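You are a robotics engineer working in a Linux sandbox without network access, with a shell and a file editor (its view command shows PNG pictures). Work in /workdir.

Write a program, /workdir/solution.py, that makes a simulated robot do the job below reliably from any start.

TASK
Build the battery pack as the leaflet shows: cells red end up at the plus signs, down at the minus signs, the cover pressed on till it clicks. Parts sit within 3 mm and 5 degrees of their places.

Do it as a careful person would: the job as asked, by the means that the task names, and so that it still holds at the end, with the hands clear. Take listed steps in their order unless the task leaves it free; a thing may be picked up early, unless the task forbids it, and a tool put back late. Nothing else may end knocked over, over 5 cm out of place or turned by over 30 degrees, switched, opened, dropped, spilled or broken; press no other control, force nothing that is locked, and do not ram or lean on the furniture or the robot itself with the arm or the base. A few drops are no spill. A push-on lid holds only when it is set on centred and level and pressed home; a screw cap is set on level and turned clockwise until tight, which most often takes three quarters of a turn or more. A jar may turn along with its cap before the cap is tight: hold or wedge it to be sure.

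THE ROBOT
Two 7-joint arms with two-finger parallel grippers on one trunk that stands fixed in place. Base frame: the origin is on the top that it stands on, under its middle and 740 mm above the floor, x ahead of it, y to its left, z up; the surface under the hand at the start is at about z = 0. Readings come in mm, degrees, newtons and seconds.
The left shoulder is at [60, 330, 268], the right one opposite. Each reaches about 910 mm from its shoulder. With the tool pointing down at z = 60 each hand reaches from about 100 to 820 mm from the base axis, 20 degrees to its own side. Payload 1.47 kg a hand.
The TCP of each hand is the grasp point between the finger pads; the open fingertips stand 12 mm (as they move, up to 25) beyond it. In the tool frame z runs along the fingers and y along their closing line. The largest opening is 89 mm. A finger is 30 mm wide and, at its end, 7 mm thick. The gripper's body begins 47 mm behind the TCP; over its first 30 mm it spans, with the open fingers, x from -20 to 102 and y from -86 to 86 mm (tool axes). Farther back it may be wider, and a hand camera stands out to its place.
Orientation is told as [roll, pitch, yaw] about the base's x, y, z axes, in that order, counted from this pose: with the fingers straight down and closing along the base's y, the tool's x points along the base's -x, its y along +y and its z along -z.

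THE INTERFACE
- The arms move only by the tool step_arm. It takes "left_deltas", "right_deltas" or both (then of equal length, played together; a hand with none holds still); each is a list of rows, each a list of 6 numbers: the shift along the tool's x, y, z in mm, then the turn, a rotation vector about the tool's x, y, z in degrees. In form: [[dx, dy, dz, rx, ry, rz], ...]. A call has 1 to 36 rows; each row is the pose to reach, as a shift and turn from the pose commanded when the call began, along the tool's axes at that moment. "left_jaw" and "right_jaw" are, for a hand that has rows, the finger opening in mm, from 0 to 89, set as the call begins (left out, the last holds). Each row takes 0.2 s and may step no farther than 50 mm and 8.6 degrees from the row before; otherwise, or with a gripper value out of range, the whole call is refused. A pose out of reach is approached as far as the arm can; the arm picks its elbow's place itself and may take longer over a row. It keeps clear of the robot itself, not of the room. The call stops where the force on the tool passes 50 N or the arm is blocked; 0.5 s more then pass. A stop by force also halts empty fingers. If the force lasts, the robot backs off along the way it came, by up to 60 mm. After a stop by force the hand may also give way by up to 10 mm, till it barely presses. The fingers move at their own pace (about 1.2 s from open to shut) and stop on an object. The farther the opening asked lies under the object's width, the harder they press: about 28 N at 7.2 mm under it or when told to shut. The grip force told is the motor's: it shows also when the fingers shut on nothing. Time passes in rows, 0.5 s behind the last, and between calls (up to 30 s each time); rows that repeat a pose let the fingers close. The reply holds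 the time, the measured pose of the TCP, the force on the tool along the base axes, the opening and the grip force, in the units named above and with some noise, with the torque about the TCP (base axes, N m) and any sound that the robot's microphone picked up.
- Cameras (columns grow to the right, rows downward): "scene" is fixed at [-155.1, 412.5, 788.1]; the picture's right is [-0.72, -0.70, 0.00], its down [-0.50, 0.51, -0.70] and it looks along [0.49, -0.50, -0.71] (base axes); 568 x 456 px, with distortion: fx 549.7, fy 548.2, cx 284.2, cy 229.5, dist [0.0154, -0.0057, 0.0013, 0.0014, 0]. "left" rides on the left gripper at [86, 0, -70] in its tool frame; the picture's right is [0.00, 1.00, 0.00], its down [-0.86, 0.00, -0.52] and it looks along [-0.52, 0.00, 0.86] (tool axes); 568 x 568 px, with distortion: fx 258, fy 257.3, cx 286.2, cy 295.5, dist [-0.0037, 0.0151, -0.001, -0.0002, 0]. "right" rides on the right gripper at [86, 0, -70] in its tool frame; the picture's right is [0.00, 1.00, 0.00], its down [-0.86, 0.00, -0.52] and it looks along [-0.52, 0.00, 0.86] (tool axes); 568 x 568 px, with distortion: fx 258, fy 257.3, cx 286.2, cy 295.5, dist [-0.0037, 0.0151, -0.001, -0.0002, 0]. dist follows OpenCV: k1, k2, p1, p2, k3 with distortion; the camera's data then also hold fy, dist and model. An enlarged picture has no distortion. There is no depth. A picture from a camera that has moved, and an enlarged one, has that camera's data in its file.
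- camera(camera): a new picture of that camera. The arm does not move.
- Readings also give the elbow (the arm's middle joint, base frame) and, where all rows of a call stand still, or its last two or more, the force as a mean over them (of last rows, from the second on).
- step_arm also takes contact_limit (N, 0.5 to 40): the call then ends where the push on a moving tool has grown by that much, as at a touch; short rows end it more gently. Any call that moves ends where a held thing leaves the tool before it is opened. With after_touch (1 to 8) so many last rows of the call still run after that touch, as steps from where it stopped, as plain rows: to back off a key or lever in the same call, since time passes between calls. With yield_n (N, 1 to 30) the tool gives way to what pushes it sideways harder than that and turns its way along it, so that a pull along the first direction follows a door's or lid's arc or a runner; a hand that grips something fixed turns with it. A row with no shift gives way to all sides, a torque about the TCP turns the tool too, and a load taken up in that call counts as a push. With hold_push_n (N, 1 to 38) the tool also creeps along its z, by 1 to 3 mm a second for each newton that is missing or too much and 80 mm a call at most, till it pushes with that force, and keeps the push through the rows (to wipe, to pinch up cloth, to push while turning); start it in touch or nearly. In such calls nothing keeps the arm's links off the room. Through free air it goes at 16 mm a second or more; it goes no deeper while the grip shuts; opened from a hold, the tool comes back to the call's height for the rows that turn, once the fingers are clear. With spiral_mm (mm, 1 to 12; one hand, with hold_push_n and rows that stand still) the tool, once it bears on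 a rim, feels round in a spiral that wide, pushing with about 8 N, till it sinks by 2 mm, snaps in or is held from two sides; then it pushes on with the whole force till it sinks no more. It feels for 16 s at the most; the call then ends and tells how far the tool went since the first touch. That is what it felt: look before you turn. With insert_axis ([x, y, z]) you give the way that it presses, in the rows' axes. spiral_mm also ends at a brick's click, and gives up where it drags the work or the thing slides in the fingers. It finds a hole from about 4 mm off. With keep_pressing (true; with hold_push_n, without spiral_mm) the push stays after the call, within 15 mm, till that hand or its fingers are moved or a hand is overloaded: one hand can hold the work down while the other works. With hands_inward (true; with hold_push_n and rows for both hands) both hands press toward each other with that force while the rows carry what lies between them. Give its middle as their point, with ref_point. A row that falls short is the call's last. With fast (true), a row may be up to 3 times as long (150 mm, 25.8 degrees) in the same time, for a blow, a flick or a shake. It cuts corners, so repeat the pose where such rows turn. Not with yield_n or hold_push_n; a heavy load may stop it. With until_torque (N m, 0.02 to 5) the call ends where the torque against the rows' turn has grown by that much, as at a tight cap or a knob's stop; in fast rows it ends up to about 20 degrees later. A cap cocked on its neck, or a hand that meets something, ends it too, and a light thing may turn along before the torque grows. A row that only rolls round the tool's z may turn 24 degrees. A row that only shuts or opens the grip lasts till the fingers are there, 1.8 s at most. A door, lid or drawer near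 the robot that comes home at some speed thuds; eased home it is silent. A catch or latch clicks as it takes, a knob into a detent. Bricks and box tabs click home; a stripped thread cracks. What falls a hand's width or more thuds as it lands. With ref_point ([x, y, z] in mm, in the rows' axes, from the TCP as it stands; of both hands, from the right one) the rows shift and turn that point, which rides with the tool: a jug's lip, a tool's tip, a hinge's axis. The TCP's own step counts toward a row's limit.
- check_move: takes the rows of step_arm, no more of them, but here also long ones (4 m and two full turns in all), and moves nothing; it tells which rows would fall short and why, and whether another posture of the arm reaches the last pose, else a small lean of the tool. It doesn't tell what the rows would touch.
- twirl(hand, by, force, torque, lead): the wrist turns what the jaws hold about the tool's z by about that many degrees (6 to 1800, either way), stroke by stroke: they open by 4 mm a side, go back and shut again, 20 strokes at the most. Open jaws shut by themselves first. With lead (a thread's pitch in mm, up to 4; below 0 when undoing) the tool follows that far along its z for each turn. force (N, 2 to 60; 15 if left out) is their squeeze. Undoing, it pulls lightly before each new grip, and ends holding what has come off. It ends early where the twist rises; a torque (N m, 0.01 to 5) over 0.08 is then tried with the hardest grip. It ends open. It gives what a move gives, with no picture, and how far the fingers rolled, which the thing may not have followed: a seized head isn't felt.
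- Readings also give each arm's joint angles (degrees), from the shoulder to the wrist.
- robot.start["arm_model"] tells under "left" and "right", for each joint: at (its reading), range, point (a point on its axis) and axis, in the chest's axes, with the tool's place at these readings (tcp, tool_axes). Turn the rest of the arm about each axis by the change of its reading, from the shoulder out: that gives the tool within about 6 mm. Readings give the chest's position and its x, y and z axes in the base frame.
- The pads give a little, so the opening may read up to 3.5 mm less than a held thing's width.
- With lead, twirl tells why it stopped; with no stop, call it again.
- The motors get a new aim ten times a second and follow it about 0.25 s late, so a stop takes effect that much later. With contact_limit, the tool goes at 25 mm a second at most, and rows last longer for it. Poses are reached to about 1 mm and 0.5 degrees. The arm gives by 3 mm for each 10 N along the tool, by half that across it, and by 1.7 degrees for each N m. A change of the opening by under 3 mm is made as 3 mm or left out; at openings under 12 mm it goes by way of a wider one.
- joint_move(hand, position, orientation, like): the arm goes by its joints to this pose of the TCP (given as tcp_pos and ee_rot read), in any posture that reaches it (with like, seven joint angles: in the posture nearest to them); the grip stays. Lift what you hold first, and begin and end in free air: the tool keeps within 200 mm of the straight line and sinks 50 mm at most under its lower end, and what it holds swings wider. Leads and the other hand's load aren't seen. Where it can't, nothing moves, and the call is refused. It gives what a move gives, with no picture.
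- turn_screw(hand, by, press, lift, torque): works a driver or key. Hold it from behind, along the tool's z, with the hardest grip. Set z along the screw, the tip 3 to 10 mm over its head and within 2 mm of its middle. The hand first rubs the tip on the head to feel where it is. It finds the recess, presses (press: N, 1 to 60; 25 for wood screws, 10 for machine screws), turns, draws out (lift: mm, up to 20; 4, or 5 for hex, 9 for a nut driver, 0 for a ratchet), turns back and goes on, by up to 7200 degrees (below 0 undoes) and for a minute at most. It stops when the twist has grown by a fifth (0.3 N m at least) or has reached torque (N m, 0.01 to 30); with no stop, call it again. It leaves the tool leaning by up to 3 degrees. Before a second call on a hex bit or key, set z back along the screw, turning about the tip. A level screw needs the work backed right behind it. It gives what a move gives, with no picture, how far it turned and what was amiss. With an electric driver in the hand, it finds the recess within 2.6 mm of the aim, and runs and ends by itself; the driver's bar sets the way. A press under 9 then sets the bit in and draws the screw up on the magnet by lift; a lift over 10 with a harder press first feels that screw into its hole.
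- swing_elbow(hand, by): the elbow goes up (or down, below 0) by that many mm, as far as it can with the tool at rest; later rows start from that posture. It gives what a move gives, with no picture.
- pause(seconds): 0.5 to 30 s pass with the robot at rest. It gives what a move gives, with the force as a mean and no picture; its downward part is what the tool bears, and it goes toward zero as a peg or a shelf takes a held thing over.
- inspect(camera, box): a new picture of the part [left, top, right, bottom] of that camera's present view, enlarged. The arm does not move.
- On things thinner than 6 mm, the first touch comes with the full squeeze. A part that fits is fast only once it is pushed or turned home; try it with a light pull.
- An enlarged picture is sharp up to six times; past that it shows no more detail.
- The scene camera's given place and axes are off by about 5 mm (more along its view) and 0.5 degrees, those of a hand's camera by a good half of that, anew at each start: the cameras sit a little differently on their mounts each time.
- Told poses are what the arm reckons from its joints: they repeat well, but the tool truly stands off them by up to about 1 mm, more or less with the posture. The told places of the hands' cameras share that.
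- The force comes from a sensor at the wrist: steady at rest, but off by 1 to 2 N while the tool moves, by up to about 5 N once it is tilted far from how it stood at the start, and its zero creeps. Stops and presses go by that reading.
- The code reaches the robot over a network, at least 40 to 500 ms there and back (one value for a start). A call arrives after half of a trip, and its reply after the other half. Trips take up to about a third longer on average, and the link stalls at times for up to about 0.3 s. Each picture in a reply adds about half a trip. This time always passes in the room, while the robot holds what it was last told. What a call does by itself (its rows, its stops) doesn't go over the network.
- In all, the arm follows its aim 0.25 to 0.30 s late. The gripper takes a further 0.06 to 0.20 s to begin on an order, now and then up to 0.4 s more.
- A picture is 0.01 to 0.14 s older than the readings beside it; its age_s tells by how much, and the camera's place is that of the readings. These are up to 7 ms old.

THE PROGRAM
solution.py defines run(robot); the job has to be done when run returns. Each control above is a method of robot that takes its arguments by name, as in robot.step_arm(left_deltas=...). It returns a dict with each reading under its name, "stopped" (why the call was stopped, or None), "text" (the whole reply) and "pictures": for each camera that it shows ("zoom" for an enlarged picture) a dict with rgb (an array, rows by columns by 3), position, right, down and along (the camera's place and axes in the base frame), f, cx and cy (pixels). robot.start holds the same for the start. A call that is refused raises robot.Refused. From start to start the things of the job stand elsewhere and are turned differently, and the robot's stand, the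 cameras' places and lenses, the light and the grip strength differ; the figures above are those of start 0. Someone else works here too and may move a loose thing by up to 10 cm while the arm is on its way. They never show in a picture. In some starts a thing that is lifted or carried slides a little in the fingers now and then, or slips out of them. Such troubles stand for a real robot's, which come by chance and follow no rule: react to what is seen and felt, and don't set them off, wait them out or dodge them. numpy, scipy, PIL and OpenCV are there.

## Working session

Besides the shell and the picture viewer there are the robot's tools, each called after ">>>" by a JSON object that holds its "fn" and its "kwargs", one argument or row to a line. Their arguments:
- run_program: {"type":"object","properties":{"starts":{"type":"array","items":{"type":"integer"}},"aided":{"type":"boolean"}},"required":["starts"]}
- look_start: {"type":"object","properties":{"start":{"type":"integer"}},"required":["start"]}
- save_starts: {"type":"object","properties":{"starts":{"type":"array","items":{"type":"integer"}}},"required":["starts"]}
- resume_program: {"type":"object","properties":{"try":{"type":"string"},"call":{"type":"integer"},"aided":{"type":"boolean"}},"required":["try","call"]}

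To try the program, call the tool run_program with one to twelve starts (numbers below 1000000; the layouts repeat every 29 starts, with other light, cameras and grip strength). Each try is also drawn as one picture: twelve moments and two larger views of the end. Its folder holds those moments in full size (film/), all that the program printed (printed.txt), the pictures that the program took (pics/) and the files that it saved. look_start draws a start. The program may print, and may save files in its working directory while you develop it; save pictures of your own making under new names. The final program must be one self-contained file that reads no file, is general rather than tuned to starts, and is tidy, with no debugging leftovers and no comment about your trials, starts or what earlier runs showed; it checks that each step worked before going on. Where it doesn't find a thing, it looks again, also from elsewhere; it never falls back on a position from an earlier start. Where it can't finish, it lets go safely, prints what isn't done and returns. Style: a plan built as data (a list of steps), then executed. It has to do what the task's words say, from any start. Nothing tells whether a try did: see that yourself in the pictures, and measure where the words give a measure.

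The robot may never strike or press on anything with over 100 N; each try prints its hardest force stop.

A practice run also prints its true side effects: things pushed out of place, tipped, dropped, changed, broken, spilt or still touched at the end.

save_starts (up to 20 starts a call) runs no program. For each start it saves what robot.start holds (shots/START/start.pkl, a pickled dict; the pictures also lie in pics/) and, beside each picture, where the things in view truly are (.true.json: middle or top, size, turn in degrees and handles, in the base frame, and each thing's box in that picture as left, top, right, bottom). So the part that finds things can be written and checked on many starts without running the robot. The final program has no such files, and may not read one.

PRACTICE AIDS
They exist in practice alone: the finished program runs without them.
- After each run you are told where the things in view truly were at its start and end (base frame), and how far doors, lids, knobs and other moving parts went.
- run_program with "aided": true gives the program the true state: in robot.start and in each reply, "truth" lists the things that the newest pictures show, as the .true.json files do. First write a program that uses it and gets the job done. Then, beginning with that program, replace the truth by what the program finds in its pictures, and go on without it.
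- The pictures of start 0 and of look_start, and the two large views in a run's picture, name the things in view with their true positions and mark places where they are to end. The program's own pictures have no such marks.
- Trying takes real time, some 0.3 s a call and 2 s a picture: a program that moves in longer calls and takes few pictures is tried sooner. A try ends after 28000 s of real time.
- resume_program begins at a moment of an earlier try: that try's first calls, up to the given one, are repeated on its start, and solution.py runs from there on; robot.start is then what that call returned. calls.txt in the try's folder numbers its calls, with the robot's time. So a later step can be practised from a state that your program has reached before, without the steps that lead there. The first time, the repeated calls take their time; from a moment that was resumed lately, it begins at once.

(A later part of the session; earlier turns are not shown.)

```bash
cd /workdir && cat src/c_housing.py src/d_parts.py
```

```text
# ---------------------------------------------------------------- the housing

# The housing's frame: the middle of its top face, x along it away from the red mark, y toward the slot.
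DECK_HEIGHT = 62.0
DECK = 134.0, 58.0
GRID_Y = -4.0
COLUMNS = (-42.0, -21.0, 0.0, 21.0, 42.0)
BORES = [(x, GRID_Y + y) for x in COLUMNS for y in (10.5, -10.5)]
BORE_RADIUS = 9.7
SLOT = 0.0, 21.0, 81.3, 5.2
RED_MARK = -59.5, -18.0, 8.0, 14.0
BENCH = np.array([20.0, -700.0]), np.array([620.0, 700.0])


def housing_outline(eye, up):
    edges = [circle_edge([x, y, 0], BORE_RADIUS, "dark") for x, y in BORES]
    edges += rectangle_edges([*SLOT[:2], 0], *SLOT[2:], "dark")
    edges += rectangle_edges([*RED_MARK[:2], 0.35], *RED_MARK[2:], "red")
    return edges + [e for e in rectangle_edges([0, 0, 0], *DECK, "dark") if (eye - e.points[0]) @ e.out[0] < 0]


def spot_housing(view, near=None):
    """The housing's rough pose in a view, sought everywhere or near a pose, and how sure that is."""
    pattern = paint(132, 57, 1, [(x, y, 2 * BORE_RADIUS, None, 0) for x, y in BORES] + [(*SLOT, 0), (*RED_MARK, 2)])
    layer = np.log(view.rgb[..., 0] + 15)
    if near is None:
        near, _ = match_pattern(view, layer, pattern, DECK_HEIGHT, *BENCH, range(0, 360, 6), 3)
    yaws = heading(near[:, 0]) + np.arange(-4, 5, 2)
    return match_pattern(view, layer, pattern, DECK_HEIGHT, near[:2, 3] - 100, near[:2, 3] + 100, yaws, 1.5)


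def calibrate(views, guesses):
    """The camera's true pose on its mount and the housing's pose, from views round the housing."""
    poses = [fit([v], housing_outline, g, (5, 5, 5, 1, 1, 3), (3, 2, 1, 0.7))[0] for v, g in zip(views, guesses)]
    matched = [match_edges(v, housing_outline, p, 0.7) for v, p in zip(views, poses)]
    start = mean_pose(guesses)

    def errors(x):
        where, correction = start @ from_row(x[:6]), from_row(x[6:12])
        parts = [misses(v, m, where, v.told @ correction @ from_row(play)) / 0.15
                 for v, m, play in zip(views, matched, x[12:].reshape(-1, 6))]
        return np.concatenate([np.arctan(np.concatenate(parts)), x / doubt])

    doubt = np.r_[50, 50, 0.2, 0.1, 0.1, 10, 4, 4, 4, 0.6, 0.6, 0.6, np.tile([0.2, 0.2, 0.2, 0.03, 0.03, 0.03], len(views))]
    x = least_squares(errors, first_calibration(views, poses, start), x_scale=np.minimum(doubt, 1)).x
    DBG('calib', x[6:12], (start @ from_row(x[:6]))[:3, 3], rotvec_of(start @ from_row(x[:6])), 'play', x[12:].reshape(-1, 6).std(axis=0), 'med', np.median(np.abs(errors(x))).round(2) * 0.15)
    return from_row(x[6:12]), start @ from_row(x[:6]), float(np.mean(np.abs(errors(x)) < 1))


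def first_calibration(views, poses, start):
    """Unknowns for `calibrate` that already explain each view by itself."""
    plays = [to_row(inverse(v.told) @ start @ inverse(p) @ v.camera) for v, p in zip(views, poses)]
    return np.concatenate([np.zeros(12), *plays])


# ---------------------------------------------------------------- the parts

# Each part's frame lies in its middle; once built in, its axes are the housing's.
# A cell's z points to its red end.
CELL_RADIUS, CELL_HALF, RED_BAND = 9.0, 32.5, 8.0


def cell_outline(eye, up):
    toward = unit(eye * [1, 1, 0])
    cosine = min(CELL_RADIUS / max(np.hypot(*eye[:2]), 1e-3), 1.0)
    shoulder = CELL_HALF - 0.5
    band = CELL_HALF - RED_BAND
    edges = []
    for z, tone, disc in ((shoulder, "red", 4.75), (-CELL_HALF, "green", 7.3)):
        rim = circle_edge([0, 0, z], CELL_RADIUS, tone, 40)
        near = rim.out @ toward > cosine
        if eye[2] / z > 1:
            edges.append(some_of(rim, ~near))
            if abs(unit(eye - z * EZ)[2]) > 0.4:
                edges.append(inside_out(circle_edge([0, 0, z], disc, tone, 12)))
        else:
            edges.append(some_of(rim._replace(out=np.tile(np.sign(z) * EZ, (40, 1))), near))
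    if cosine < 0.5:
        seam = circle_edge([0, 0, band], CELL_RADIUS, "red", 24)
        edges.append(some_of(seam._replace(out=np.tile(-EZ, (24, 1))), seam.out @ toward > cosine + 0.2))
        for side in (1, -1):
            out = cosine * toward + side * np.sqrt(1 - cosine ** 2) * np.cross(EZ, toward)
            edges += [line_edge(CELL_RADIUS * out + low * EZ, CELL_RADIUS * out + high * EZ, out, tone, 3)
                      for low, high, tone in ((-CELL_HALF, band, "green"), (band, shoulder, "red"))]
    return edges


def box_outline(size, tone, eye, up):
    """The edges round a box's shape, and those round its upper face, which is the best lit."""
    half, edges = np.array(size) / 2, []
    faces = sorted((sign * axis for axis in np.eye(3) for sign in (1, -1)), key=lambda face: -face @ up)
    for face, other in itertools.permutations(faces, 2):
        if face @ other == 0 and (eye - half * face) @ face > 0:
            hidden = (eye - half * other) @ other <= 0
            if hidden or face is faces[0] and face @ up > 0.85:
                middle, along = half * (face + other), half * np.cross(face, other)
                edges.append(line_edge(middle - along, middle + along, other + hidden * face, tone))
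    return edges


def board_outline(eye, up):
    edges = box_outline(BOARD.size, "blue", eye, up)
    if unit(eye)[1] < -0.25:
        pads = [edge for k in range(-2, 3) for edge in rectangle_edges([12.15 * k, 20, 2], 8.3, 13.2, "blue", 4)]
        edges += [carry_edge(pose(rotation=turn(90 * EX)), inside_out(some_of(edge, slice(1, None, 2)))) for edge in pads]
    return edges


def cover_outline(eye, up):
    return box_outline(COVER.size, "red", eye, up)


def spacer_outline(eye, up):
    holes = [inside_out(circle_edge([x, y - GRID_Y, 4.5], 9.7, "white")) for x, y in BORES]
    return holes + rectangle_edges([0, 0, 4.5], *SPACER.size[:2], "white")


PLATE_PADS = (-10.5, 0, 39.6, 33.4), (32.2, 0, 39.6, 33.4)
PLATE_PLUS = -44.4, 0, 16.7, 32.8


def plate_outline(eye, up):
    edges = box_outline(PLATE.size, "yellow", eye, up)
    for (x, y, length, width), tone in zip((*PLATE_PADS, PLATE_PLUS), ("white", "white", "red")):
        edges += rectangle_edges([x, y, 2], length, width, tone)
    return edges


def cell_likeness(view, centres, axes):
    """How well the colours fit cells at these places, 0 to 1; an upright cell's foot may be hidden."""
    red, green = view.mask("red"), view.mask("green")
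    plain = 1 - np.maximum(red, green)
    sight = view.eye - centres
    toward = unit(sight - (sight * axes).sum(axis=1, keepdims=True) * axes)
    basis = np.stack([toward, np.cross(axes, toward), axes], axis=1)

    def share(layer, points):
        return view.read(layer, centres[:, None] + np.asarray(points, float) @ basis).mean(axis=1)

    def flank(zs):
        return [[CELL_RADIUS * np.cos(a), CELL_RADIUS * np.sin(a), z] for a in (-0.9, 0, 0.9) for z in zs]

    up = axes[0, 2]
    if abs(up) < 1:
        halo = np.r_[lattice([0], [-11.5, 11.5], range(-27, 28, 18)), lattice([0], [-4, 4], [-40, 40])]
        return share(green, flank(range(-29, 21, 8))) ** 2 * share(red, flank([27.5])) * share(plain, halo)
    top = up * CELL_HALF * EZ
    halo = np.r_[lattice([0], [-11.5, 11.5], [0, 15 * up]), 11.5 * ring(12)[3:10] + top]
    if up > 0:
        cap = share(red, np.r_[7.3 * ring(10) + top, flank([28])]) * share(plain, 2 * ring(6) + top)
    else:
        cap = share(green, np.r_[8.3 * ring(6) + top, flank([-30, -27, -24])]) * share(plain, 4.5 * ring(6) + top)
    return (0.4 + 0.6 * share(green, flank(up * np.array([-10, 0, 9, 18])))) * cap * share(plain, halo)


def guess_cells(view):
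    """Rough middles and axes of cells, from one view."""
    def seeds(mask, z):
        if not len(rows):
            return np.zeros((0, 3))
        points = np.unique(np.round(view.on_level(np.c_[columns, rows], z) / 2), axis=0) * 2
        return points[on_bench(points)]

    red, green = view.mask("red"), view.mask("green")
    per_mm = view.focal[0] / max(view.eye[2] - 40, 50)
    near_green = ndimage.distance_transform_edt(green == 0) < 14 * per_mm
    near_red = ndimage.distance_transform_edt(red == 0) < 7 * per_mm
    trials = [(seeds(near_red & near_green, 74) - CELL_HALF * EZ, EZ),
              (seeds(near_green & (green == 0), 74) - CELL_HALF * EZ, -EZ)]
    for height, slope in ((14, 0), (60, 0), (44, 0.7), (14, -0.7)):
        bands = seeds(near_green & (red > 0), height)
        for axis in unit(ring(48) + slope * EZ):
            likely = view.read(green, bands - 28 * axis) * view.read(green, bands - 50 * axis) > 0.5
            trials.append((bands[likely] - 28 * axis, axis))
    rated = []
    for centres, axis in trials:
        if len(centres):
            likeness = cell_likeness(view, centres, np.tile(axis, (len(centres), 1)))
            rated += [(likeness[k], centres[k], axis) for k in np.nonzero(likeness > 0.25)[0]]
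    guesses = []
    for _, centre, axis in sorted(rated, key=lambda entry: -entry[0]):
        if all(np.linalg.norm(centre - c) > 14 or axis @ a < 0.8 for c, a in guesses):
            guesses.append((centre, axis))
    return guesses


def settle_cell(views, eye, centre, axis):
    """Moves a guess made from one eye to where all the views agree best; gives its rating too."""
    def best_of(centres, axes):
        seen = [np.where(v.shows(centres), cell_likeness(v, centres, axes), 0.2) for v in views]
        rating = np.mean(np.sqrt(seen), axis=0) ** 2 * (centres[:, 2] - 30 * np.abs(axes[:, 2]) > -1)
        best = np.argmax(rating)
        return rating[best], centres[best], axes[best]

    scatter = np.random.default_rng(0).normal(size=(2, 150, 3)) * np.linspace(0, 1, 150)[:, None]
    sight = unit(eye - centre)
    rating, centre, axis = best_of(centre + np.outer(np.arange(-36, 37, 2), sight), np.tile(axis, (37, 1)))
    for spread in (4, 3, 2, 1.5):
        if rating > 0.12:
            axes = unit(axis + scatter[1] * spread / 20 * (abs(axis[2]) < 1))
            rating, centre, axis = best_of(centre + scatter[0] * spread, axes)
    return rating, pose(centre, frame(axis, EZ + 0.001 * EX))


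def spot_cells(views):
    """Rough poses of the cells in these views, standing, leaning or lying."""
    settled = [settle_cell(views, view.eye, *guess) for view in views for guess in guess_cells(view)]
    claimed = [np.zeros_like(view.free) for view in views]
    cells = []
    for rating, where in sorted(settled, key=lambda entry: -entry[0]):
        core = carry(where, np.outer([-28, -14, 0, 14, 28], EZ))
        if rating > 0.25 and np.mean([v.read(layer, core) for v, layer in zip(views, claimed)]) < 0.5:
            DBG('   cell', round(rating, 2), where[:3, 3], where[:3, 2])
            cells.append(where)
            for view, layer in zip(views, claimed):
                view.fill(layer, carry(where, CELL.points), 1)
    return cells


WAYS = ring(24)[:, :2]
FLIPS = [pose(rotation=turn(180 * axis)) for axis in (np.zeros(3), EX, EY, EZ)]


def blobs(view, colour, least):
    """How far each blob of a colour that spans `least` mm or more reaches along the WAYS, in pixels."""
    mask = cv2.morphologyEx(view.mask(colour).astype(np.uint8), cv2.MORPH_OPEN, np.ones((2, 2), np.uint8))
    mask = cv2.morphologyEx(mask, cv2.MORPH_CLOSE, np.ones((9, 9), np.uint8))
    extents = []
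    for contour in cv2.findContours(mask, cv2.RETR_EXTERNAL, cv2.CHAIN_APPROX_SIMPLE)[0]:
        spread = view.on_level(contour[:, 0], 30)
        if least < np.linalg.norm(np.ptp(spread, axis=0)) < 5 * least and on_bench(spread.mean(axis=0)):
            extents.append(((contour[:, 0] - 1) @ WAYS.T).max(axis=0) + 0.5)
    return extents


def spot_shape(views, corners, colour, rests, sway=8.0):
    """Rough poses of a convex shape of one colour, from the outlines of its blobs in two views."""
    rotations = np.array([turn(yaw * EZ) @ rest for rest in rests for yaw in range(-180, 0, 10)])
    seen = [(view, extent) for view in views for extent in blobs(view, colour, 0.6 * np.ptp(corners[:, 0]))]
    found = []
    for pair in itertools.combinations(seen, 2):
        heights = np.arange(0, 120, 4)
        tracks = [np.concatenate([v.on_level(2 * extent @ WAYS / len(WAYS), z) for z in heights]) for v, extent in pair]
        misfit = np.linalg.norm(tracks[0] - tracks[1], axis=1)
        if pair[0][0] is pair[1][0] or misfit.min() > 20:
            continue

        def gaps(where):
            return np.concatenate([(extent - (v.project(carry(where, corners)) @ WAYS.T).max(axis=0))
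                                   * np.linalg.norm(v.eye - where[:3, 3]) / v.focal[0] for v, extent in pair])

        start = min((pose(tracks[0][np.argmin(misfit)], r) for r in rotations), key=lambda p: np.abs(gaps(p)).sum())
        row = least_squares(lambda r: np.r_[gaps(start @ from_row(r)), r[3:] / (sway, sway, 8)], np.zeros(6),
                            loss="soft_l1", max_nfev=20).x
        found.append((np.abs(gaps(start @ from_row(row))).mean(), start @ from_row(row)))
    return [where for error, where in sorted(found, key=lambda entry: entry[0])[:3] if error < 5]


def spot_flat(views, pattern, thickness, yaws):
    """Rough poses of a flat part, from the pattern on its top."""
    found = []
    for view, foot in itertools.product(views, (17.0, 3.0)):
        area = view.on_level(lattice([0, view.rgb.shape[1]], [0, view.rgb.shape[0]], [0])[:, :2], foot)[:, :2]
        low, high = np.maximum(area.min(axis=0), BENCH[0]), np.minimum(area.max(axis=0), BENCH[1])
        rough, _ = match_pattern(view, view.tone("white"), pattern, foot + thickness, low, high, yaws, 3)
        where, likeness = match_pattern(view, view.tone("white"), pattern, foot + thickness, rough[:2, 3] - 90,
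                                        rough[:2, 3] + 90, heading(rough[:, 0]) + np.arange(-4, 5, 2), 1.5)
        if likeness > 0.45:
            found.append(shifted(where, -thickness / 2 * EZ))
    return found


def spot_board(views):
    """Of a standing board, often only the top edge looks blue; only its pads tell which way round it is."""
    corners = box_corners(BOARD.size)
    standing = [where for depth in (0, 0.4, 0.75) for where in spot_shape(
        views, corners * [1, 1, depth] + (1 - depth) * corners[-1] * EZ, "blue", [np.eye(3)], 0.2)]
    fallen = spot_shape(views, corners, "blue", [turn(tilt * EX) for tilt in (0, 45, 90, 135)] + [turn(90 * EY)])
    return standing + [where @ flip for where in fallen for flip in FLIPS]


def spot_spacer(views):
    pattern = paint(118, 52, 0, [(0, 0, *SPACER.size[:2], 1)] + [(x, y - GRID_Y, 18.6, None, 0) for x, y in BORES])
    return spot_flat(views, pattern, SPACER.size[2], range(-180, 0, 6))


def spot_plate(views):
    cross = [(PLATE_PLUS[0], 0, 9, 3, 1), (PLATE_PLUS[0], 0, 3, 9, 1)]
    pattern = paint(134, 42, 0.3, [(0, 0, *PLATE.size[:2], 0)] + [(*pad, 1) for pad in PLATE_PADS] + cross)
    return spot_flat(views, pattern, PLATE.size[2], range(0, 360, 6))


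def spot_cover(views):
    return [where for tilt in (0, 90) for where in spot_shape(views, box_corners(COVER.size), "red", [turn(tilt * EX)])]


def on_bench(points):
    return ((points[..., :2] > BENCH[0]) & (points[..., :2] < BENCH[1])).all(axis=-1)


def box_corners(size):
    return lattice(*[(-s / 2, s / 2) for s in size])


def box_points(size, centre=(0, 0, 0), spacing=6.0):
    """Points all over a box's faces."""
    points = lattice(*[np.linspace(-s / 2, s / 2, int(s / spacing) + 2) for s in size])
    return points[(np.abs(points) >= np.array(size) / 2).any(axis=1)] + centre


class Part:
    """A kind of part.

    `bite` is how deep the fingers take it, `entry` how far above its seat it first meets its guides,
    `fall` how far it may slide home by itself, and `spins` the turns about z that leave it the same.
    """

    def __init__(self, name, size, outline, spot, bite, entry, fall, spins, points=None):
        self.name, self.size, self.outline, self.spot = name, np.array(size, float), outline, spot
        self.bite, self.entry, self.fall, self.spins = bite, entry, fall, spins
        self.points = box_points(size) if points is None else points


CELL = Part("cell", (18, 18, 65), cell_outline, spot_cells, 12, 44, 30, range(0, 360, 15),
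            np.concatenate([CELL_RADIUS * ring(12) + z * EZ for z in np.linspace(-CELL_HALF, CELL_HALF, 11)]))
BOARD = Part("circuit board", (80, 4, 55), board_outline, spot_board, 14, 35, 26, [0])
SPACER = Part("spacer", (110, 44, 9), spacer_outline, spot_spacer, 6, 21, 19, [0, 180])
PLATE = Part("contact plate", (128, 36, 4), plate_outline, spot_plate, 5.5, 8, 5, [0])
COVER = Part("cover", (134, 58, 33), cover_outline, spot_cover, 22, 25, 0, [0, 180])


def refine(part, views, guess):
    """Fits a part lying level, as guessed, and sloping either way; gives the best rating and pose."""
    across = unit(np.cross(EZ, guess[:3, np.argmax(part.size)]))
    starts = [(levelled(guess, 20), 0.2)]
    if across.any():
        starts += [(pose(guess[:3, 3], turn(slope * across) @ guess[:3, :3]), 4) for slope in (0, 9, -9)]
    best = 0.0, guess
    for start, tilt in starts:
        where, share = fit(views, part.outline, start, (4, 4, 4, tilt, tilt, 3), (4, 2.5, 1.5), pose(start[:3, 3]))
        shares = [fit([view], part.outline, where, (1.2, 1.2, 1.2, 0.2, 0.2, 0.2), (3, 1.5, 0.8))[1]
                  for view in views if share > 0.15 and view.shows(where[None, :3, 3])[0]]
        rating = np.mean(shares + sorted(shares)[-2:]) - 0.015 * tilt if len(shares) > 1 else 0
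        if rating > best[0]:
            best = rating, where
        if rating > 0.8:
            break
    DBG('   fit', part.name, round(best[0], 2), best[1][:3, 3], rotvec_of(best[1]))
    return best


def find(part, views):
    """The poses of the parts of one kind that at least two of these views show."""
    fitted = sorted((refine(part, views, guess) for guess in part.spot(views)), key=lambda entry: -entry[0])
    found = [where for rating, where in fitted if rating > (0.25 if part is CELL else 0.45)]
    return found if part is CELL else found[:1]
```

```bash
cd /workdir && cat src/f_room.py src/g_arm.py
```

```text
# ---------------------------------------------------------------- room for the hands

BLOCKED = 400.0


def finger_reach(opening):
    """How far the fingertips stand beyond the TCP."""
    return float(np.interp(opening, [0, 18, 30, 45, 60, 75, 89], [24.3, 25.3, 25.1, 23.8, 21.0, 17.3, 12.4]))


def gripper_boxes(opening):
    """Opposite corners of the boxes that hold one half of the gripper, from its tip back to the wrist."""
    half, tip = opening / 2, finger_reach(opening)
    return np.array([[[-15, half, tip - 20], [15, half + 7.5, tip]],
                     [[-16, half, tip - 40], [16, half + 11, tip - 20]],
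                     [[-18, half, tip - 52], [18, half + 24, tip - 40]],
                     [[-20, half, -47], [20, half + 38, tip - 52]],
                     [[-22, 0, -77], [22, max(half + 42, 66), -47]],
                     [[0, 0, -130], [104, 48, -58]],
                     [[-42, 0, -260], [42, 68, -77]]], float)


def gripper_corners(opening):
    return [lattice(*box.T) * [1, side, 1] for box in gripper_boxes(opening) for side in (1, -1)]


def gripper_points(opening):
    return np.concatenate([box_points(np.ptp(c, axis=0), c.mean(axis=0), 12) for c in gripper_corners(opening)])


def clearance(tool, opening, points):
    """The least distance from the gripper to the points; below 0 where they lie inside it."""
    local = carry(inverse(tool), points)[:, None]
    local[..., 1] = np.abs(local[..., 1])
    boxes = gripper_boxes(opening)
    gaps = np.maximum(boxes[:, 0] - local, local - boxes[:, 1])
    return float((np.linalg.norm(np.maximum(gaps, 0), axis=2) + np.minimum(gaps.max(axis=2), 0)).min())


def crowding(room):
    """The cost of having only so many mm of room."""
    return 8 * max(5 - room, 0) + BLOCKED * (room < 0.5)


# In the housing's frame: its deck and pins; its body and jig; the slope behind it where the leaflet stands.
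DECK_POINTS = np.concatenate([box_points((*DECK, 0))[::2]] + [box_points((3, 3, 28), (x, GRID_Y, 14)) for x in (-60, 60)])
JIG_POINTS = np.concatenate([box_points((134, 66, 24), (0, 4, -18), 8), box_points((178, 76, 12), (0, 0, -37), 8),
                             box_points((220, 130, 0), (0, 0, -48))[::2]])
LEAFLET_POINTS = lattice(range(-300, 301, 20), [185], range(0, 200, 10)) @ [[1, 0, 0], [0, 1, 0], [0, 0.7, 1]]

Thing = namedtuple("Thing", "part where")


class Bench:
    """What is known of the things: `loose` in the base frame, `built` in the housing's."""

    def __init__(self, housing, shoulders):
        self.housing, self.loose, self.built = housing, [], []
        self.failed_picks, self.failed_drags = [], []
        self.columns = np.concatenate([(63 if z < 20 else 52) * ring(36) + [x, y, z]
                                       for x, y, _ in shoulders for z in range(10, 200, 20)])

    def loose_of(self, part):
        return [thing for thing in self.loose if thing.part is part]

    def filled(self, seat):
        return any(thing.where is seat for thing in self.built)

    def forget(self, thing):
        self.loose = [other for other in self.loose if other is not thing]

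    def at_housing(self, point):
        return (np.abs(carry(inverse(self.housing), point)[:2]) < (90, 60)).all()

    def free_spot(self):
        """The spot between the robot and the housing that is farthest from the loose things."""
        def room(spot):
            return min([np.linalg.norm(where[:3, 3] - spot) for _, where in self.loose] + [200 - abs(spot[1]) / 10])

        return max(lattice([self.housing[0, 3] - 140], range(-120, 121, 20), [0]), key=room)

    def pack_points(self):
        points = np.concatenate([DECK_POINTS] + [carry(where, part.points) for part, where in self.built])
        return points[points[:, 2] >= 0]

    def in_sight(self, edge, eye, level, owner=None):
        """What is left of an edge above a level, and with the other built-in parts in the way."""
        rays = edge.points + unit(eye - edge.points) * np.arange(2, 40, 3)[:, None, None]
        keep = edge.points[:, 2] > level
        for thing in self.built:
            if thing is not owner:
                keep &= (np.abs(carry(inverse(thing.where), rays)) > thing.part.size / 2).any(axis=2).all(axis=0)
        return some_of(edge, keep)

    def top_outline(self, thing, eye, up):
        """The visible edges round the top of a seated part, in the housing's frame."""
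        part, seat = thing
        return [self.in_sight(carry_edge(seat, edge), eye, seat[2, 3] + part.size[2] / 2 - 5, thing)
                for edge in part.outline(carry(inverse(seat), eye), up @ seat[:3, :3])]

    def outline(self, eye, up):
        """The visible edges of the pack as far as it is built."""
        return ([self.in_sight(edge, eye, -1) for edge in housing_outline(eye, up)]
                + [edge for thing in self.built for edge in self.top_outline(thing, eye, up)])

    def highest(self):
        return max((carry(where, part.points)[:, 2].max() for part, where in self.loose), default=0)

    def obstacles(self, wanted):
        """Points on all but the wanted thing, in groups, each with how sure its place is."""
        groups = [(1, carry(thing.where, thing.part.points)) for thing in self.loose if thing is not wanted]
        return groups + [(1, carry(self.housing, self.pack_points())), (1, carry(self.housing, JIG_POINTS)),
                         (1, self.columns), (0.15, carry(self.housing, LEAFLET_POINTS))]

    def hindrance(self, tool, opening, wanted):
        """The cost of bringing the gripper down to this pose, past all but the wanted thing."""
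        cost = 0.0
        for weight, points in self.obstacles(wanted):
            near = points[np.linalg.norm(points - tool[:3, 3], axis=1) < 220]
            if len(near):
                cost += weight * crowding(min(clearance(p, opening, near) for p in (tool, backed(tool, 30))))
        return cost


# ---------------------------------------------------------------- the arms

LENS = np.array([86.0, 0.0, -70.0])
ROW_MM, ROW_DEGREES, ROWS_A_CALL = 45.0, 8.0, 35
FREE_HEIGHT = 108.0

# How far a forearm may stray beyond its room to the side; a wall stands close by on the right.
LEEWAY = {"left": 400.0, "right": 8.0}

# A hold on a part: the tool's pose in the part's frame, and the width between the fingers.
Grip = namedtuple("Grip", "part tool width")


class Lost(Trouble):
    """A part is not where it should be; it was last near this place."""

    def __init__(self, why, place):
        super().__init__(why)
        self.place = place


class Rig:
    """The robot and its newest readings."""

    def __init__(self, robot):
        self.robot, self.readings = robot, dict(robot.start)
        self.left, self.right = Arm(self, "left", 1), Arm(self, "right", -1)
        self.arms = self.left, self.right
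        self.sounds, self.free_height = [], FREE_HEIGHT

    def call(self, control, **arguments):
        try:
            reply = getattr(self.robot, control)(**arguments)
        except self.robot.Refused as refusal:
            raise Trouble(f"{control} was refused: {refusal}") from refusal
        self.readings.update(reply)
        if reply.get("heard"):
            self.sounds.append(str(reply["heard"]))
        if reply.get("heard") or 'as was asked' not in (reply.get("stopped") or 'as was asked'): DBG('  !', reply.get("heard"), str(reply.get("stopped"))[:160])
        return reply

    def other(self, arm):
        return self.right if arm is self.left else self.left


class Linkage:
    """The geometry of one arm."""

    def __init__(self, readings, name, side):
        self.name, self.side = name, side
        self.model = {key: np.array(value, float) for key, value in readings["arm_model"][name].items()}
        self.chest = pose(readings["chest position"], np.array(readings["chest axes"]).T)
        self.flange = pose(self.model["tcp"], self.model["tool_axes"].T)
        self.shoulder = carry(self.chest, self.model["point"][0])
        self.work_yaw, self.side_room = 90.0 * side, side * self.shoulder[1] + 95

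    def chain(self, joints):
        """The tool's pose, and a point and the direction of each joint's axis."""
        link, points, axes = self.chest, [], []
        for angle, point, axis in zip(joints - self.model["at"], self.model["point"], self.model["axis"]):
            points.append(carry(link, point))
            axes.append(link[:3, :3] @ axis)
            rotation = turn(angle * axis)
            link = link @ pose(point - rotation @ point, rotation)
        return link @ self.flange, np.array(points), np.array(axes)

    def solve(self, joints, target, free=np.ones(7), rounds=25):
        """The joint angles that reach the pose with the least motion of the free joints, or None."""
        for _ in range(rounds):
            tool, points, axes = self.chain(joints)
            error = np.r_[(target - tool)[:3, 3] / 300, cv2.Rodrigues(target[:3, :3] @ tool[:3, :3].T)[0][:, 0]]
            if np.linalg.norm(error) < 0.005:
                return joints
            slope = np.c_[np.cross(axes, tool[:3, 3] - points) / 300, axes].T * free
            change = np.degrees(slope.T @ np.linalg.solve(slope @ slope.T + 1e-5 * np.eye(6), error))
            joints = joints + change * min(1, 25 / np.abs(change).max())
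        return None

    def postures(self, target, swings, flipped=False):
        """Joint angles that reach the pose, one set for each swing of the third joint that allows it."""
        for swing in swings:
            roll = self.side * self.twist(target)
            wrist = [180, -50, roll + 180] if flipped else [0, 60, roll]
            seed = np.array([-self.side * self.bearing(target) - swing, -20, swing, 130, *wrist], float)
            joints = self.solve(seed, target, np.arange(7) != 2)
            if joints is not None:
                joints[[0, 4, 6]] = wrap(joints[[0, 4, 6]])
                if self.slack(joints) > 2:
                    yield joints

    def slack(self, joints):
        """How many degrees are left to the nearest end of a joint's range."""
        return np.minimum(joints - self.model["range"][:, 0], self.model["range"][:, 1] - joints).min()

    def follow(self, joints, poses):
        """The joint angles on the way through the poses, as far as the arm gets."""
        for target in poses:
            joints = self.solve(joints, target, rounds=6)
            if joints is None:
                return
            yield joints

    def overhang(self, joints):
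        """How far the forearm stands out beyond its room; folded to its stop, the elbow may swing anywhere."""
        _, points, axes = self.chain(joints)
        folded = joints[3] > self.model["range"][3, 1] - 1.5
        return self.side * points[3, 1] + 62 * max(axes[3, 1], 0) + 250 * folded - self.side_room

    def comfort(self, joints):
        """Above 0 with the joints within their ranges and the elbow high, off the trunk and within its room."""
        elbow = self.chain(joints)[1][3]
        return min(8 * (self.slack(joints) - 3), 85 - abs(joints[2]), elbow[2] - 330, np.hypot(*elbow[:2]) - 190,
                   -self.overhang(joints))

    def margin(self, joints, poses):
        """The least comfort on the way through the poses."""
        comforts = [self.comfort(passed) for passed in self.follow(joints, poses)]
        return min(comforts) if len(comforts) == len(poses) else -1000.0

    def awkwardness(self, tool):
        """The cost of reaching a pose; infinite where the arm cannot."""
        twist = abs(self.twist(tool))
        if twist > 165 or self.radius(backed(tool, 110)) < 140 + 20 * np.sin(np.radians(twist)):
            return np.inf
        tips = carry(tool, np.concatenate(gripper_corners(20)[:2]))
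        if np.linalg.norm(tips - np.clip(tips, [*self.shoulder[:2], 57], self.shoulder), axis=1).min() < 86:
            return np.inf
        best = np.inf
        for cost, swings, flipped in ((0, (0, 30, -30, 60), False), (45, (30, -30, 60), True)):
            for joints in self.postures(tool, swings, flipped):
                if self.comfort(joints) > 0:
                    best = min(best, cost + 2 * max(24 - self.comfort(joints), 0))
                if best <= cost:
                    return best + max(twist - 130, 0)
        return best + max(twist - 130, 0)

    def radius(self, p):
        return np.hypot(*(p[:3, 3] - self.shoulder)[:2])

    def bearing(self, p):
        return heading(p[:3, 3] - self.shoulder)

    def twist(self, p):
        """Roughly the wrist's roll away from the middle of its range."""
        return wrap(yaw_and_lean(p)[0] - self.bearing(p) - 180)

    def off_work_yaw(self, p):
        return abs(wrap(heading(p[:, 1]) - 90 - self.work_yaw))

    def route(self, start, end, row_mm=ROW_MM):
        """Poses that ease from start to end round the shoulder, turning the way that the wrist allows."""
        ends = np.array([[self.radius(p), self.bearing(p), p[2, 3], self.twist(p) + self.bearing(p) + 180,
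                          *yaw_and_lean(p)[1]] for p in (start, end)])
        change = ends[1] - ends[0]
        if abs(wrap(change[3])) < 10:
            change[3] = wrap(change[3])
        length = np.linalg.norm(change[:3] * [1, np.radians(ends[:, 0].max()), 1])
        count = int(np.ceil(max(length / row_mm, np.linalg.norm(change[3:] * [1, 1.2, 1.2, 1]) / ROW_DEGREES)))
        speeds = np.r_[0.5, np.ones(count - 1), 0.5] if length > 20 else np.ones(max(count, 1))
        stations = ends[0] + np.outer(np.cumsum(speeds) / speeds.sum(), change)
        return [tool_pose([*(self.shoulder + radius * turn(bearing * EZ)[:, 0])[:2], z], yaw, lean)
                for radius, bearing, z, yaw, *lean in stations]

    def path(self, *poses):
        return [p for start, end in zip(poses, poses[1:]) if apart(start, end).max() > 0.05
                for p in self.route(start, end)] + [poses[-1]]


class Arm(Linkage):
    """One arm with its gripper and camera.

    `aim` is the pose last commanded, and `housing` the housing's pose as this arm reckons it.
    """

    def __init__(self, rig, name, side):
        super().__init__(rig.readings, name, side)
        self.rig = rig
        self.aim, self.grip, self.housing = self.measured, None, None
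        self.correction = np.eye(4)
        self.lens = View(rig.readings["pictures"][name])
        self.mounts = [inverse(self.aim) @ self.lens.told]

    def reading(self, what):
        return np.array(self.rig.readings[f"{self.name}_{what}"], float)

    @property
    def measured(self):
        rotation = Rotation.from_euler("xyz", self.reading("ee_rot"), degrees=True).as_matrix()
        return pose(self.reading("tcp_pos"), rotation @ POINT_DOWN)

    @property
    def opening(self):
        return float(self.reading("grip_width"))

    # -- moving

    def step(self, poses, jaw=None, **options):
        """One call of step_arm through these poses; tells why it stopped, if it did."""
        options[f"{self.name}_deltas"] = [to_row(inverse(self.aim) @ p).tolist() for p in poses]
        if jaw is not None:
            options[f"{self.name}_jaw"] = float(np.clip(jaw, 0, 89))
        stopped = self.rig.call("step_arm", **options)["stopped"]
        error = to_row(inverse(poses[-1]) @ self.measured)
        self.aim = poses[-1] @ from_row(np.where(np.abs(error) > [1.2, 1.2, 1.2, 0.6, 0.6, 0.6], 1, 0.3) * error)
        self.check_grip()
        return stopped

    def check_grip(self):
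        if self.grip and self.opening < max(self.grip.width - 4.5, 1.5):
            name = self.grip.part.name
            self.let_go(8)
            raise Lost(f"the {name} is not between the fingers", self.measured[:3, 3])

    def keep_elbow_in(self, poses):
        """Swings the elbow a little if these poses would take it too far out."""
        def worst(joints):
            return max(map(self.overhang, self.follow(joints, poses)), default=0)

        now = self.reading("joint angles")
        limit = max(LEEWAY[self.name], self.overhang(now) + 1)
        if worst(now) > limit:
            joints = min(self.postures(self.aim, now[2] + np.arange(-24, 25, 8), now[5] < 0), key=worst, default=now)
            DBG('  swing', self.name, now.round(), joints.round(), worst(now), worst(joints))
            if worst(joints) > limit or not self.take_posture(self.aim, joints):
                raise Trouble(f"the {self.name} elbow has no room for that move")

    def play(self, poses, jaw=None, **options):
        """Goes through any number of poses; tells why it stopped, if it did."""
        while poses:
            count = 1
            while count < min(len(poses), ROWS_A_CALL) and apart(self.aim, poses[count])[1] < 165:
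                count += 1
            self.keep_elbow_in(poses[:count])
            stopped = self.step(poses[:count], jaw, **options)
            if stopped:
                return stopped
            poses, jaw = poses[count:], None
        return None

    def move(self, *targets, jaw=None):
        """Moves through free air."""
        for _ in range(2):
            stopped = self.play(self.path(self.aim, *targets), jaw)
            if stopped:
                raise Trouble(f"the {self.name} arm was {stopped}")
            short = apart(targets[-1], self.measured)
            if (short < (5, 3)).all():
                return
            if (short > (25, 10)).any():
                break
            targets, jaw = targets[-1:], None
        raise Trouble(f"the {self.name} arm fell short of its aim")

    def feel(self, target, limit, row_mm=5.0):
        """Moves slowly until the push has grown by the limit; tells whether it touched something."""
        return bool(self.play(self.route(self.aim, target, row_mm), contact_limit=limit))

    def lowest(self, tool):
        """The height of the lowest point of the gripper and its load."""
        points = gripper_corners(self.opening)
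        if self.grip:
            points.append(carry(inverse(self.grip.tool), self.grip.part.points))
        return carry(tool, np.concatenate(points))[:, 2].min()

    def raised(self, tool, height):
        return shifted(tool, max(height - self.lowest(tool), 0) * EZ)

    def aloft(self, tool, extra=0.0):
        """The pose, raised as far as needed to clear everything on the bench."""
        return self.raised(tool, self.rig.free_height + extra)

    def travel(self, target, jaw=None, then=None):
        """Goes up, across and down to a pose, in a posture that also suits the pose to come `then`."""
        if jaw is not None and self.lowest(self.aim) < self.rig.free_height - 15:
            self.move(self.aloft(self.aim))
        way = [self.aloft(target), target]
        self.change_posture(way if then is None else [*way, then, self.aloft(then, 50)])
        if jaw is not None and abs(jaw - self.opening) > 5 and apart(self.aim, way[0])[0] < 100:
            self.set_jaw(jaw)
        self.move(self.aloft(self.aim), *way, jaw=jaw)

    def change_posture(self, ahead):
        """Takes another posture, here or above the coming poses, if the present one does not suit them.

        A wrist is only flipped high up in front of the shoulder.
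        """
        now = self.reading("joint angles")
        margin = self.margin(now, self.path(self.aim, self.aloft(self.aim), *ahead))
        best, choice = min(margin, 40) - 45 * (now[5] < 0) + 2, None
        here, high = self.aloft(self.aim, 30), tool_pose(self.shoulder + [290, -40 * self.side, 20], 180 - 45 * self.side)
        for flipped in (False, True):
            legs = [(here, here), (self.aloft(self.aim, 55), self.aloft(ahead[0], 55))]
            for start, end in legs if flipped == (now[5] < 0) else [(high, high)]:
                if best > (16 if start is here else 0):
                    break
                poses = self.path(end, *ahead)
                for joints in self.postures(end, range(-60, 76, 15), flipped):
                    merit = min(self.margin(joints, poses), 40) - 45 * flipped - abs(joints[2]) / 15
                    if merit > best:
                        best, choice = merit, (start, end, joints)
        if margin < 0 or choice: DBG('  posture', self.name, round(margin), '->', round(best), now.round(), choice and choice[2].round(), choice and choice[0] is not choice[1] and 'far')
        if choice:
            self.move(self.aloft(self.aim), choice[0])
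            self.take_posture(*choice[1:])

    def take_posture(self, target, joints):
        """Goes to a pose by the joints; tells whether there was a way."""
        angles = Rotation.from_matrix(target[:3, :3] @ POINT_DOWN).as_euler("xyz", degrees=True)
        try:
            stopped = self.rig.call("joint_move", hand=self.name, position=target[:3, 3].tolist(),
                                    orientation=angles.tolist(), like=joints.tolist())["stopped"]
        except Trouble:
            return False
        self.aim = self.measured
        self.check_grip()
        if stopped:
            raise Trouble(f"the {self.name} arm was {stopped}")
        return True

    def set_jaw(self, opening):
        self.step([self.aim], opening)

    def let_go(self, gap):
        self.grip = None
        self.set_jaw(self.opening + gap)

    # -- looking

    def tool_at(self, view):
        """The tool's pose when the picture was taken."""
        return view.told @ inverse(mean_pose(self.mounts[-12:]))

    def look_past_load(self, points):
        view = self.look_at(points)
        if self.grip:
            view.fill(view.free, carry(self.measured @ inverse(self.grip.tool), self.grip.part.points * 1.1), 0)
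        return view

    def look_at(self, points):
        """An enlarged picture that holds these points, with the fingers marked as hiding what is behind."""
        pixels = self.lens.project(points, self.measured @ self.mounts[-1] @ self.correction)
        limit = np.array(self.lens.rgb.shape[1::-1])
        pixels = np.clip(pixels, 0, limit)
        size = int(np.clip(np.ptp(pixels, axis=0).max(), 96, limit.min()))
        left, top = np.clip((pixels.min(axis=0) + pixels.max(axis=0) - size) / 2, 0, limit - size).astype(int).tolist()
        reply = self.rig.call("inspect", camera=self.name, box=[left, top, left + size, top + size])
        view = View(reply["pictures"]["zoom"], self.correction)
        self.mounts.append(inverse(self.measured) @ view.told)
        for arm in self.rig.arms:
            if apart(arm.measured, self.measured)[0] < 150:
                for corners in gripper_corners(arm.opening)[:8]:
                    view.fill(view.free, carry(arm.measured, corners), 0)
        return view


def vantage(point, height, yaw, slant=0.0):
    """The upright tool pose whose camera sees the point from this height, `slant` off the vertical."""
    tool = tool_pose((0, 0, 0), yaw)
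    eye = point + height * (EZ + np.tan(np.radians(slant)) * tool[:3, 0])
    return shifted(tool, eye - tool[:3, :3] @ LENS)


def box_round(where, half_sizes):
    return carry(where, lattice(*[(-h, h) for h in half_sizes]))
```

```bash
cd /workdir && cat src/h_grips.py
```

```text
# ---------------------------------------------------------------- choosing grips

HANDOVER_COST = 150.0
RELEASE_GAP = 6.0
DRAG = 30.0
MEETING_PLACE = np.array([320.0, 0.0, 215.0])

Pick = namedtuple("Pick", "arm thing grip opening")
Seating = namedtuple("Seating", "seat release")


def cheapest(options, price):
    """The least cost and its outcome; options are (cost so far, option) and `price` tells the rest."""
    best = np.inf, None
    for cost, option in sorted(options, key=lambda entry: entry[0]):
        if cost + 9 >= best[0]:
            break
        rest, outcome = price(option)
        if cost + rest < best[0]:
            best = cost + rest, outcome
    return best


def grips(part, leans):
    """The ways to hold a part, each with a cost for being off its middle or aslant."""
    axes = [sign * axis for axis in np.eye(3) for sign in (1, -1)]
    for approach in axes:
        end_on = part is CELL and approach[2] != 0
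        for closing in ring(24) if end_on else [axis for axis in axes if axis @ approach == 0]:
            across = np.cross(closing, approach)
            length, width, depth = part.size if end_on else np.abs([across, closing, approach]) @ part.size
            if width > 82:
                continue
            offsets = [0] if end_on else [0, -10, 10] if length < 30 else length * np.array([0, -0.2, 0.2, -0.38, 0.38])
            for offset, lean in itertools.product(offsets, leans):
                bite = min(part.bite + 4 * (width > 60), depth + 1.5)
                pinch = (bite - depth / 2) * approach + offset * across
                rotation = np.stack([across, closing, approach], axis=1) @ turn(lean * EY)
                for heel in (0, lean / 4) if end_on and lean else (-lean / 3,):
                    tool = pose(pinch - rotation @ [heel, 0, finger_reach(width)], rotation)
                    yield 60 * abs(offset) / length + 0.3 * abs(lean) + 40 * (width > 60), Grip(part, tool, width)


def resemblance(tool, failed):
    """The cost of bringing the fingers down much as on a try that failed."""
    along, across, _ = np.abs(carry(inverse(failed), tool[:3, 3]))
    alike = along < 60 and across < 6 and abs(tool[:3, 1] @ failed[:3, 1]) > 0.9
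    return alike * (0.5 + 0.25 * (along < 6)) * BLOCKED


class Planner:
    """Finds the easiest way to bring one part from the bench to its seat."""

    def __init__(self, rig, bench, part, seat):
        self.rig, self.bench, self.part, self.seat = rig, bench, part, seat
        self.pack = bench.pack_points()

    def handovers(self, grip):
        """How often a part held so must at least change hands before it can be put in from above."""
        upturn = angle_between((self.seat @ grip.tool)[:3, 2], -EZ)
        return int(upturn > 38) + int(upturn > 125)

    def seating(self, arm, grip):
        """How to turn the part at its seat, and how far above it the fingers have to let go."""
        def fits(seat, lift):
            tool = shifted(seat @ grip.tool, lift * EZ)
            return all(clearance(tool, grip.width + gap, self.pack) > 1.6 for gap in (0, RELEASE_GAP))

        def price(seat):
            low, high = min(2.0, self.part.fall), self.part.fall
            if not fits(seat, high + 1.5):
                return np.inf, None
            while high - low > 0.5:
                middle = (low + high) / 2
                low, high = (low, middle) if fits(seat, middle) else (middle, high)
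            return 0.5 * high + arm.awkwardness(arm.housing @ seat @ grip.tool), Seating(seat, high)

        if self.handovers(grip):
            return np.inf, None
        seats = [self.seat @ pose(rotation=turn(spin * EZ)) for spin in self.part.spins]
        return cheapest([(arm.off_work_yaw(arm.housing @ seat @ grip.tool) / 10, seat) for seat in seats], price)

    def handover(self, giver, grip, most):
        """Where to hold the part out, and how the other hand takes it."""
        taker, giving = self.rig.other(giver), carry(grip.tool, gripper_points(grip.width + RELEASE_GAP))

        def price(new):
            a, b = grip.tool[:3, 2], new.tool[:3, 2]
            where = pose(MEETING_PLACE, frame(-EZ, -giver.side * EY) @ frame(a + b, a - b).T)
            opening = min(new.width + 16, 89)
            cost = taker.awkwardness(where @ new.tool) + giver.awkwardness(where @ grip.tool)
            room = clearance(new.tool, opening, giving) if cost < np.inf else 0
            if room < 3:
                return np.inf, None
            cost += crowding(room - 3) + taker.off_work_yaw(where @ new.tool) / 20 + self.onward(taker, new, most - 1)
            return cost - HANDOVER_COST * self.handovers(new), Pick(taker, Thing(self.part, where), new, opening)

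        return cheapest([(cost + HANDOVER_COST * (1 + self.handovers(new)), new) for cost, new in grips(self.part, [0])
                         if self.handovers(new) < most and 35 < angle_between(grip.tool[:3, 2], new.tool[:3, 2]) < 125], price)

    def onward(self, arm, grip, most=2):
        """The cost from this grip to the seat."""
        cost = self.seating(arm, grip)[0]
        for allowed in range(1, most + 1):
            if cost == np.inf:
                cost = self.handover(arm, grip, allowed)[0]
        return cost

    def hands_for(self, tool):
        """The hands that may go to a pose, each with a cost for leaving its own side and its usual turn."""
        for arm in self.rig.arms:
            trespass = max(arm.side * (self.bench.housing[1, 3] - tool[1, 3]), 0)
            if trespass < 170:
                yield trespass / 3 + arm.off_work_yaw(tool) / 10, arm

    def pick(self, things):
        """Which of the things to pick up, with which hand and how; None if the fingers have no room."""
        def price(option):
            arm, thing, grip = option
            tool = thing.where @ grip.tool
            cost = arm.awkwardness(tool) + sum(resemblance(tool, failed) for failed in self.bench.failed_picks)
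            if cost >= BLOCKED:
                return np.inf, None
            cost += min(arm.awkwardness(at_height(tool, 190)), 50)
            openings = [(0, min(grip.width + 16, 89)), (10, grip.width + 7)]
            hindrance, opening = cheapest(openings, lambda width: (self.bench.hindrance(tool, width, thing), width))
            return cost + hindrance if hindrance < BLOCKED else np.inf, Pick(arm, thing, grip, opening)

        options = []
        for thing, (cost, grip) in itertools.product(things, grips(self.part, np.arange(-30, 31, 7.5))):
            tool = thing.where @ grip.tool
            if tool[2, 2] < -0.75:
                cost += angle_between(tool[:3, 2], -EZ) + HANDOVER_COST * self.handovers(grip)
                options += [(cost + extra, (arm, thing, grip)) for extra, arm in self.hands_for(tool)]
        for _ in range(12):
            cost, pick = cheapest(options, price)
            if pick is None:
                break
            if self.onward(pick.arm, pick.grip) < np.inf:
                DBG('  pick', round(cost), pick.arm.name, pick.thing.where[:3, 3], 'tool', (pick.thing.where @ pick.grip.tool)[:3, 3], *np.round(np.hstack(yaw_and_lean(pick.thing.where @ pick.grip.tool))), 'open', pick.opening)
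                return pick
            options = [entry for entry in options if entry[1][0] is not pick.arm or entry[1][2] is not pick.grip]
        return None

    def drag(self, thing):
        """A hand, where its shut fingers bear on a thing, and the shift that draws the thing into the open."""
        points = carry(thing.where, thing.part.points)
        others = np.concatenate([group for _, group in self.bench.obstacles(thing)])
        others = cKDTree(others[others[:, 2] > points[:, 2].min() + 4][:, :2])
        top = np.r_[thing.where[:2, 3], points[np.linalg.norm(points - thing.where[:3, 3], axis=1) < 30, 2].max()]

        def price(option):
            arm, tool, _ = option
            return arm.awkwardness(tool) + self.bench.hindrance(tool, 0, thing), option

        options = []
        for way in ring(8) @ turn(-heading(thing.where[:3, np.argmax(thing.part.size)]) * EZ):
            cost = 5 * np.maximum(40 - others.query((points + DRAG * way)[:, :2])[0], 0).mean()
            cost += 100 * sum(max(way @ failed, 0) for failed in self.bench.failed_drags)
            cost += 30 * abs(way @ thing.where[:3, np.argmax(thing.part.size)])
            for spin, lean in itertools.product((0, 90, 180, 270), (0, -25, 25)):
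                tool = backed(tool_pose(top, heading(way) + spin, (0, lean, 0)), finger_reach(0))
                options += [(cost + extra + abs(lean) + spin % 180 / 3, (arm, tool, DRAG * way))
                            for extra, arm in self.hands_for(tool)]
        _, choice = cheapest(options, price)
        if choice is None:
            raise Trouble(f"no hand can reach the {self.part.name}")
        return choice
```

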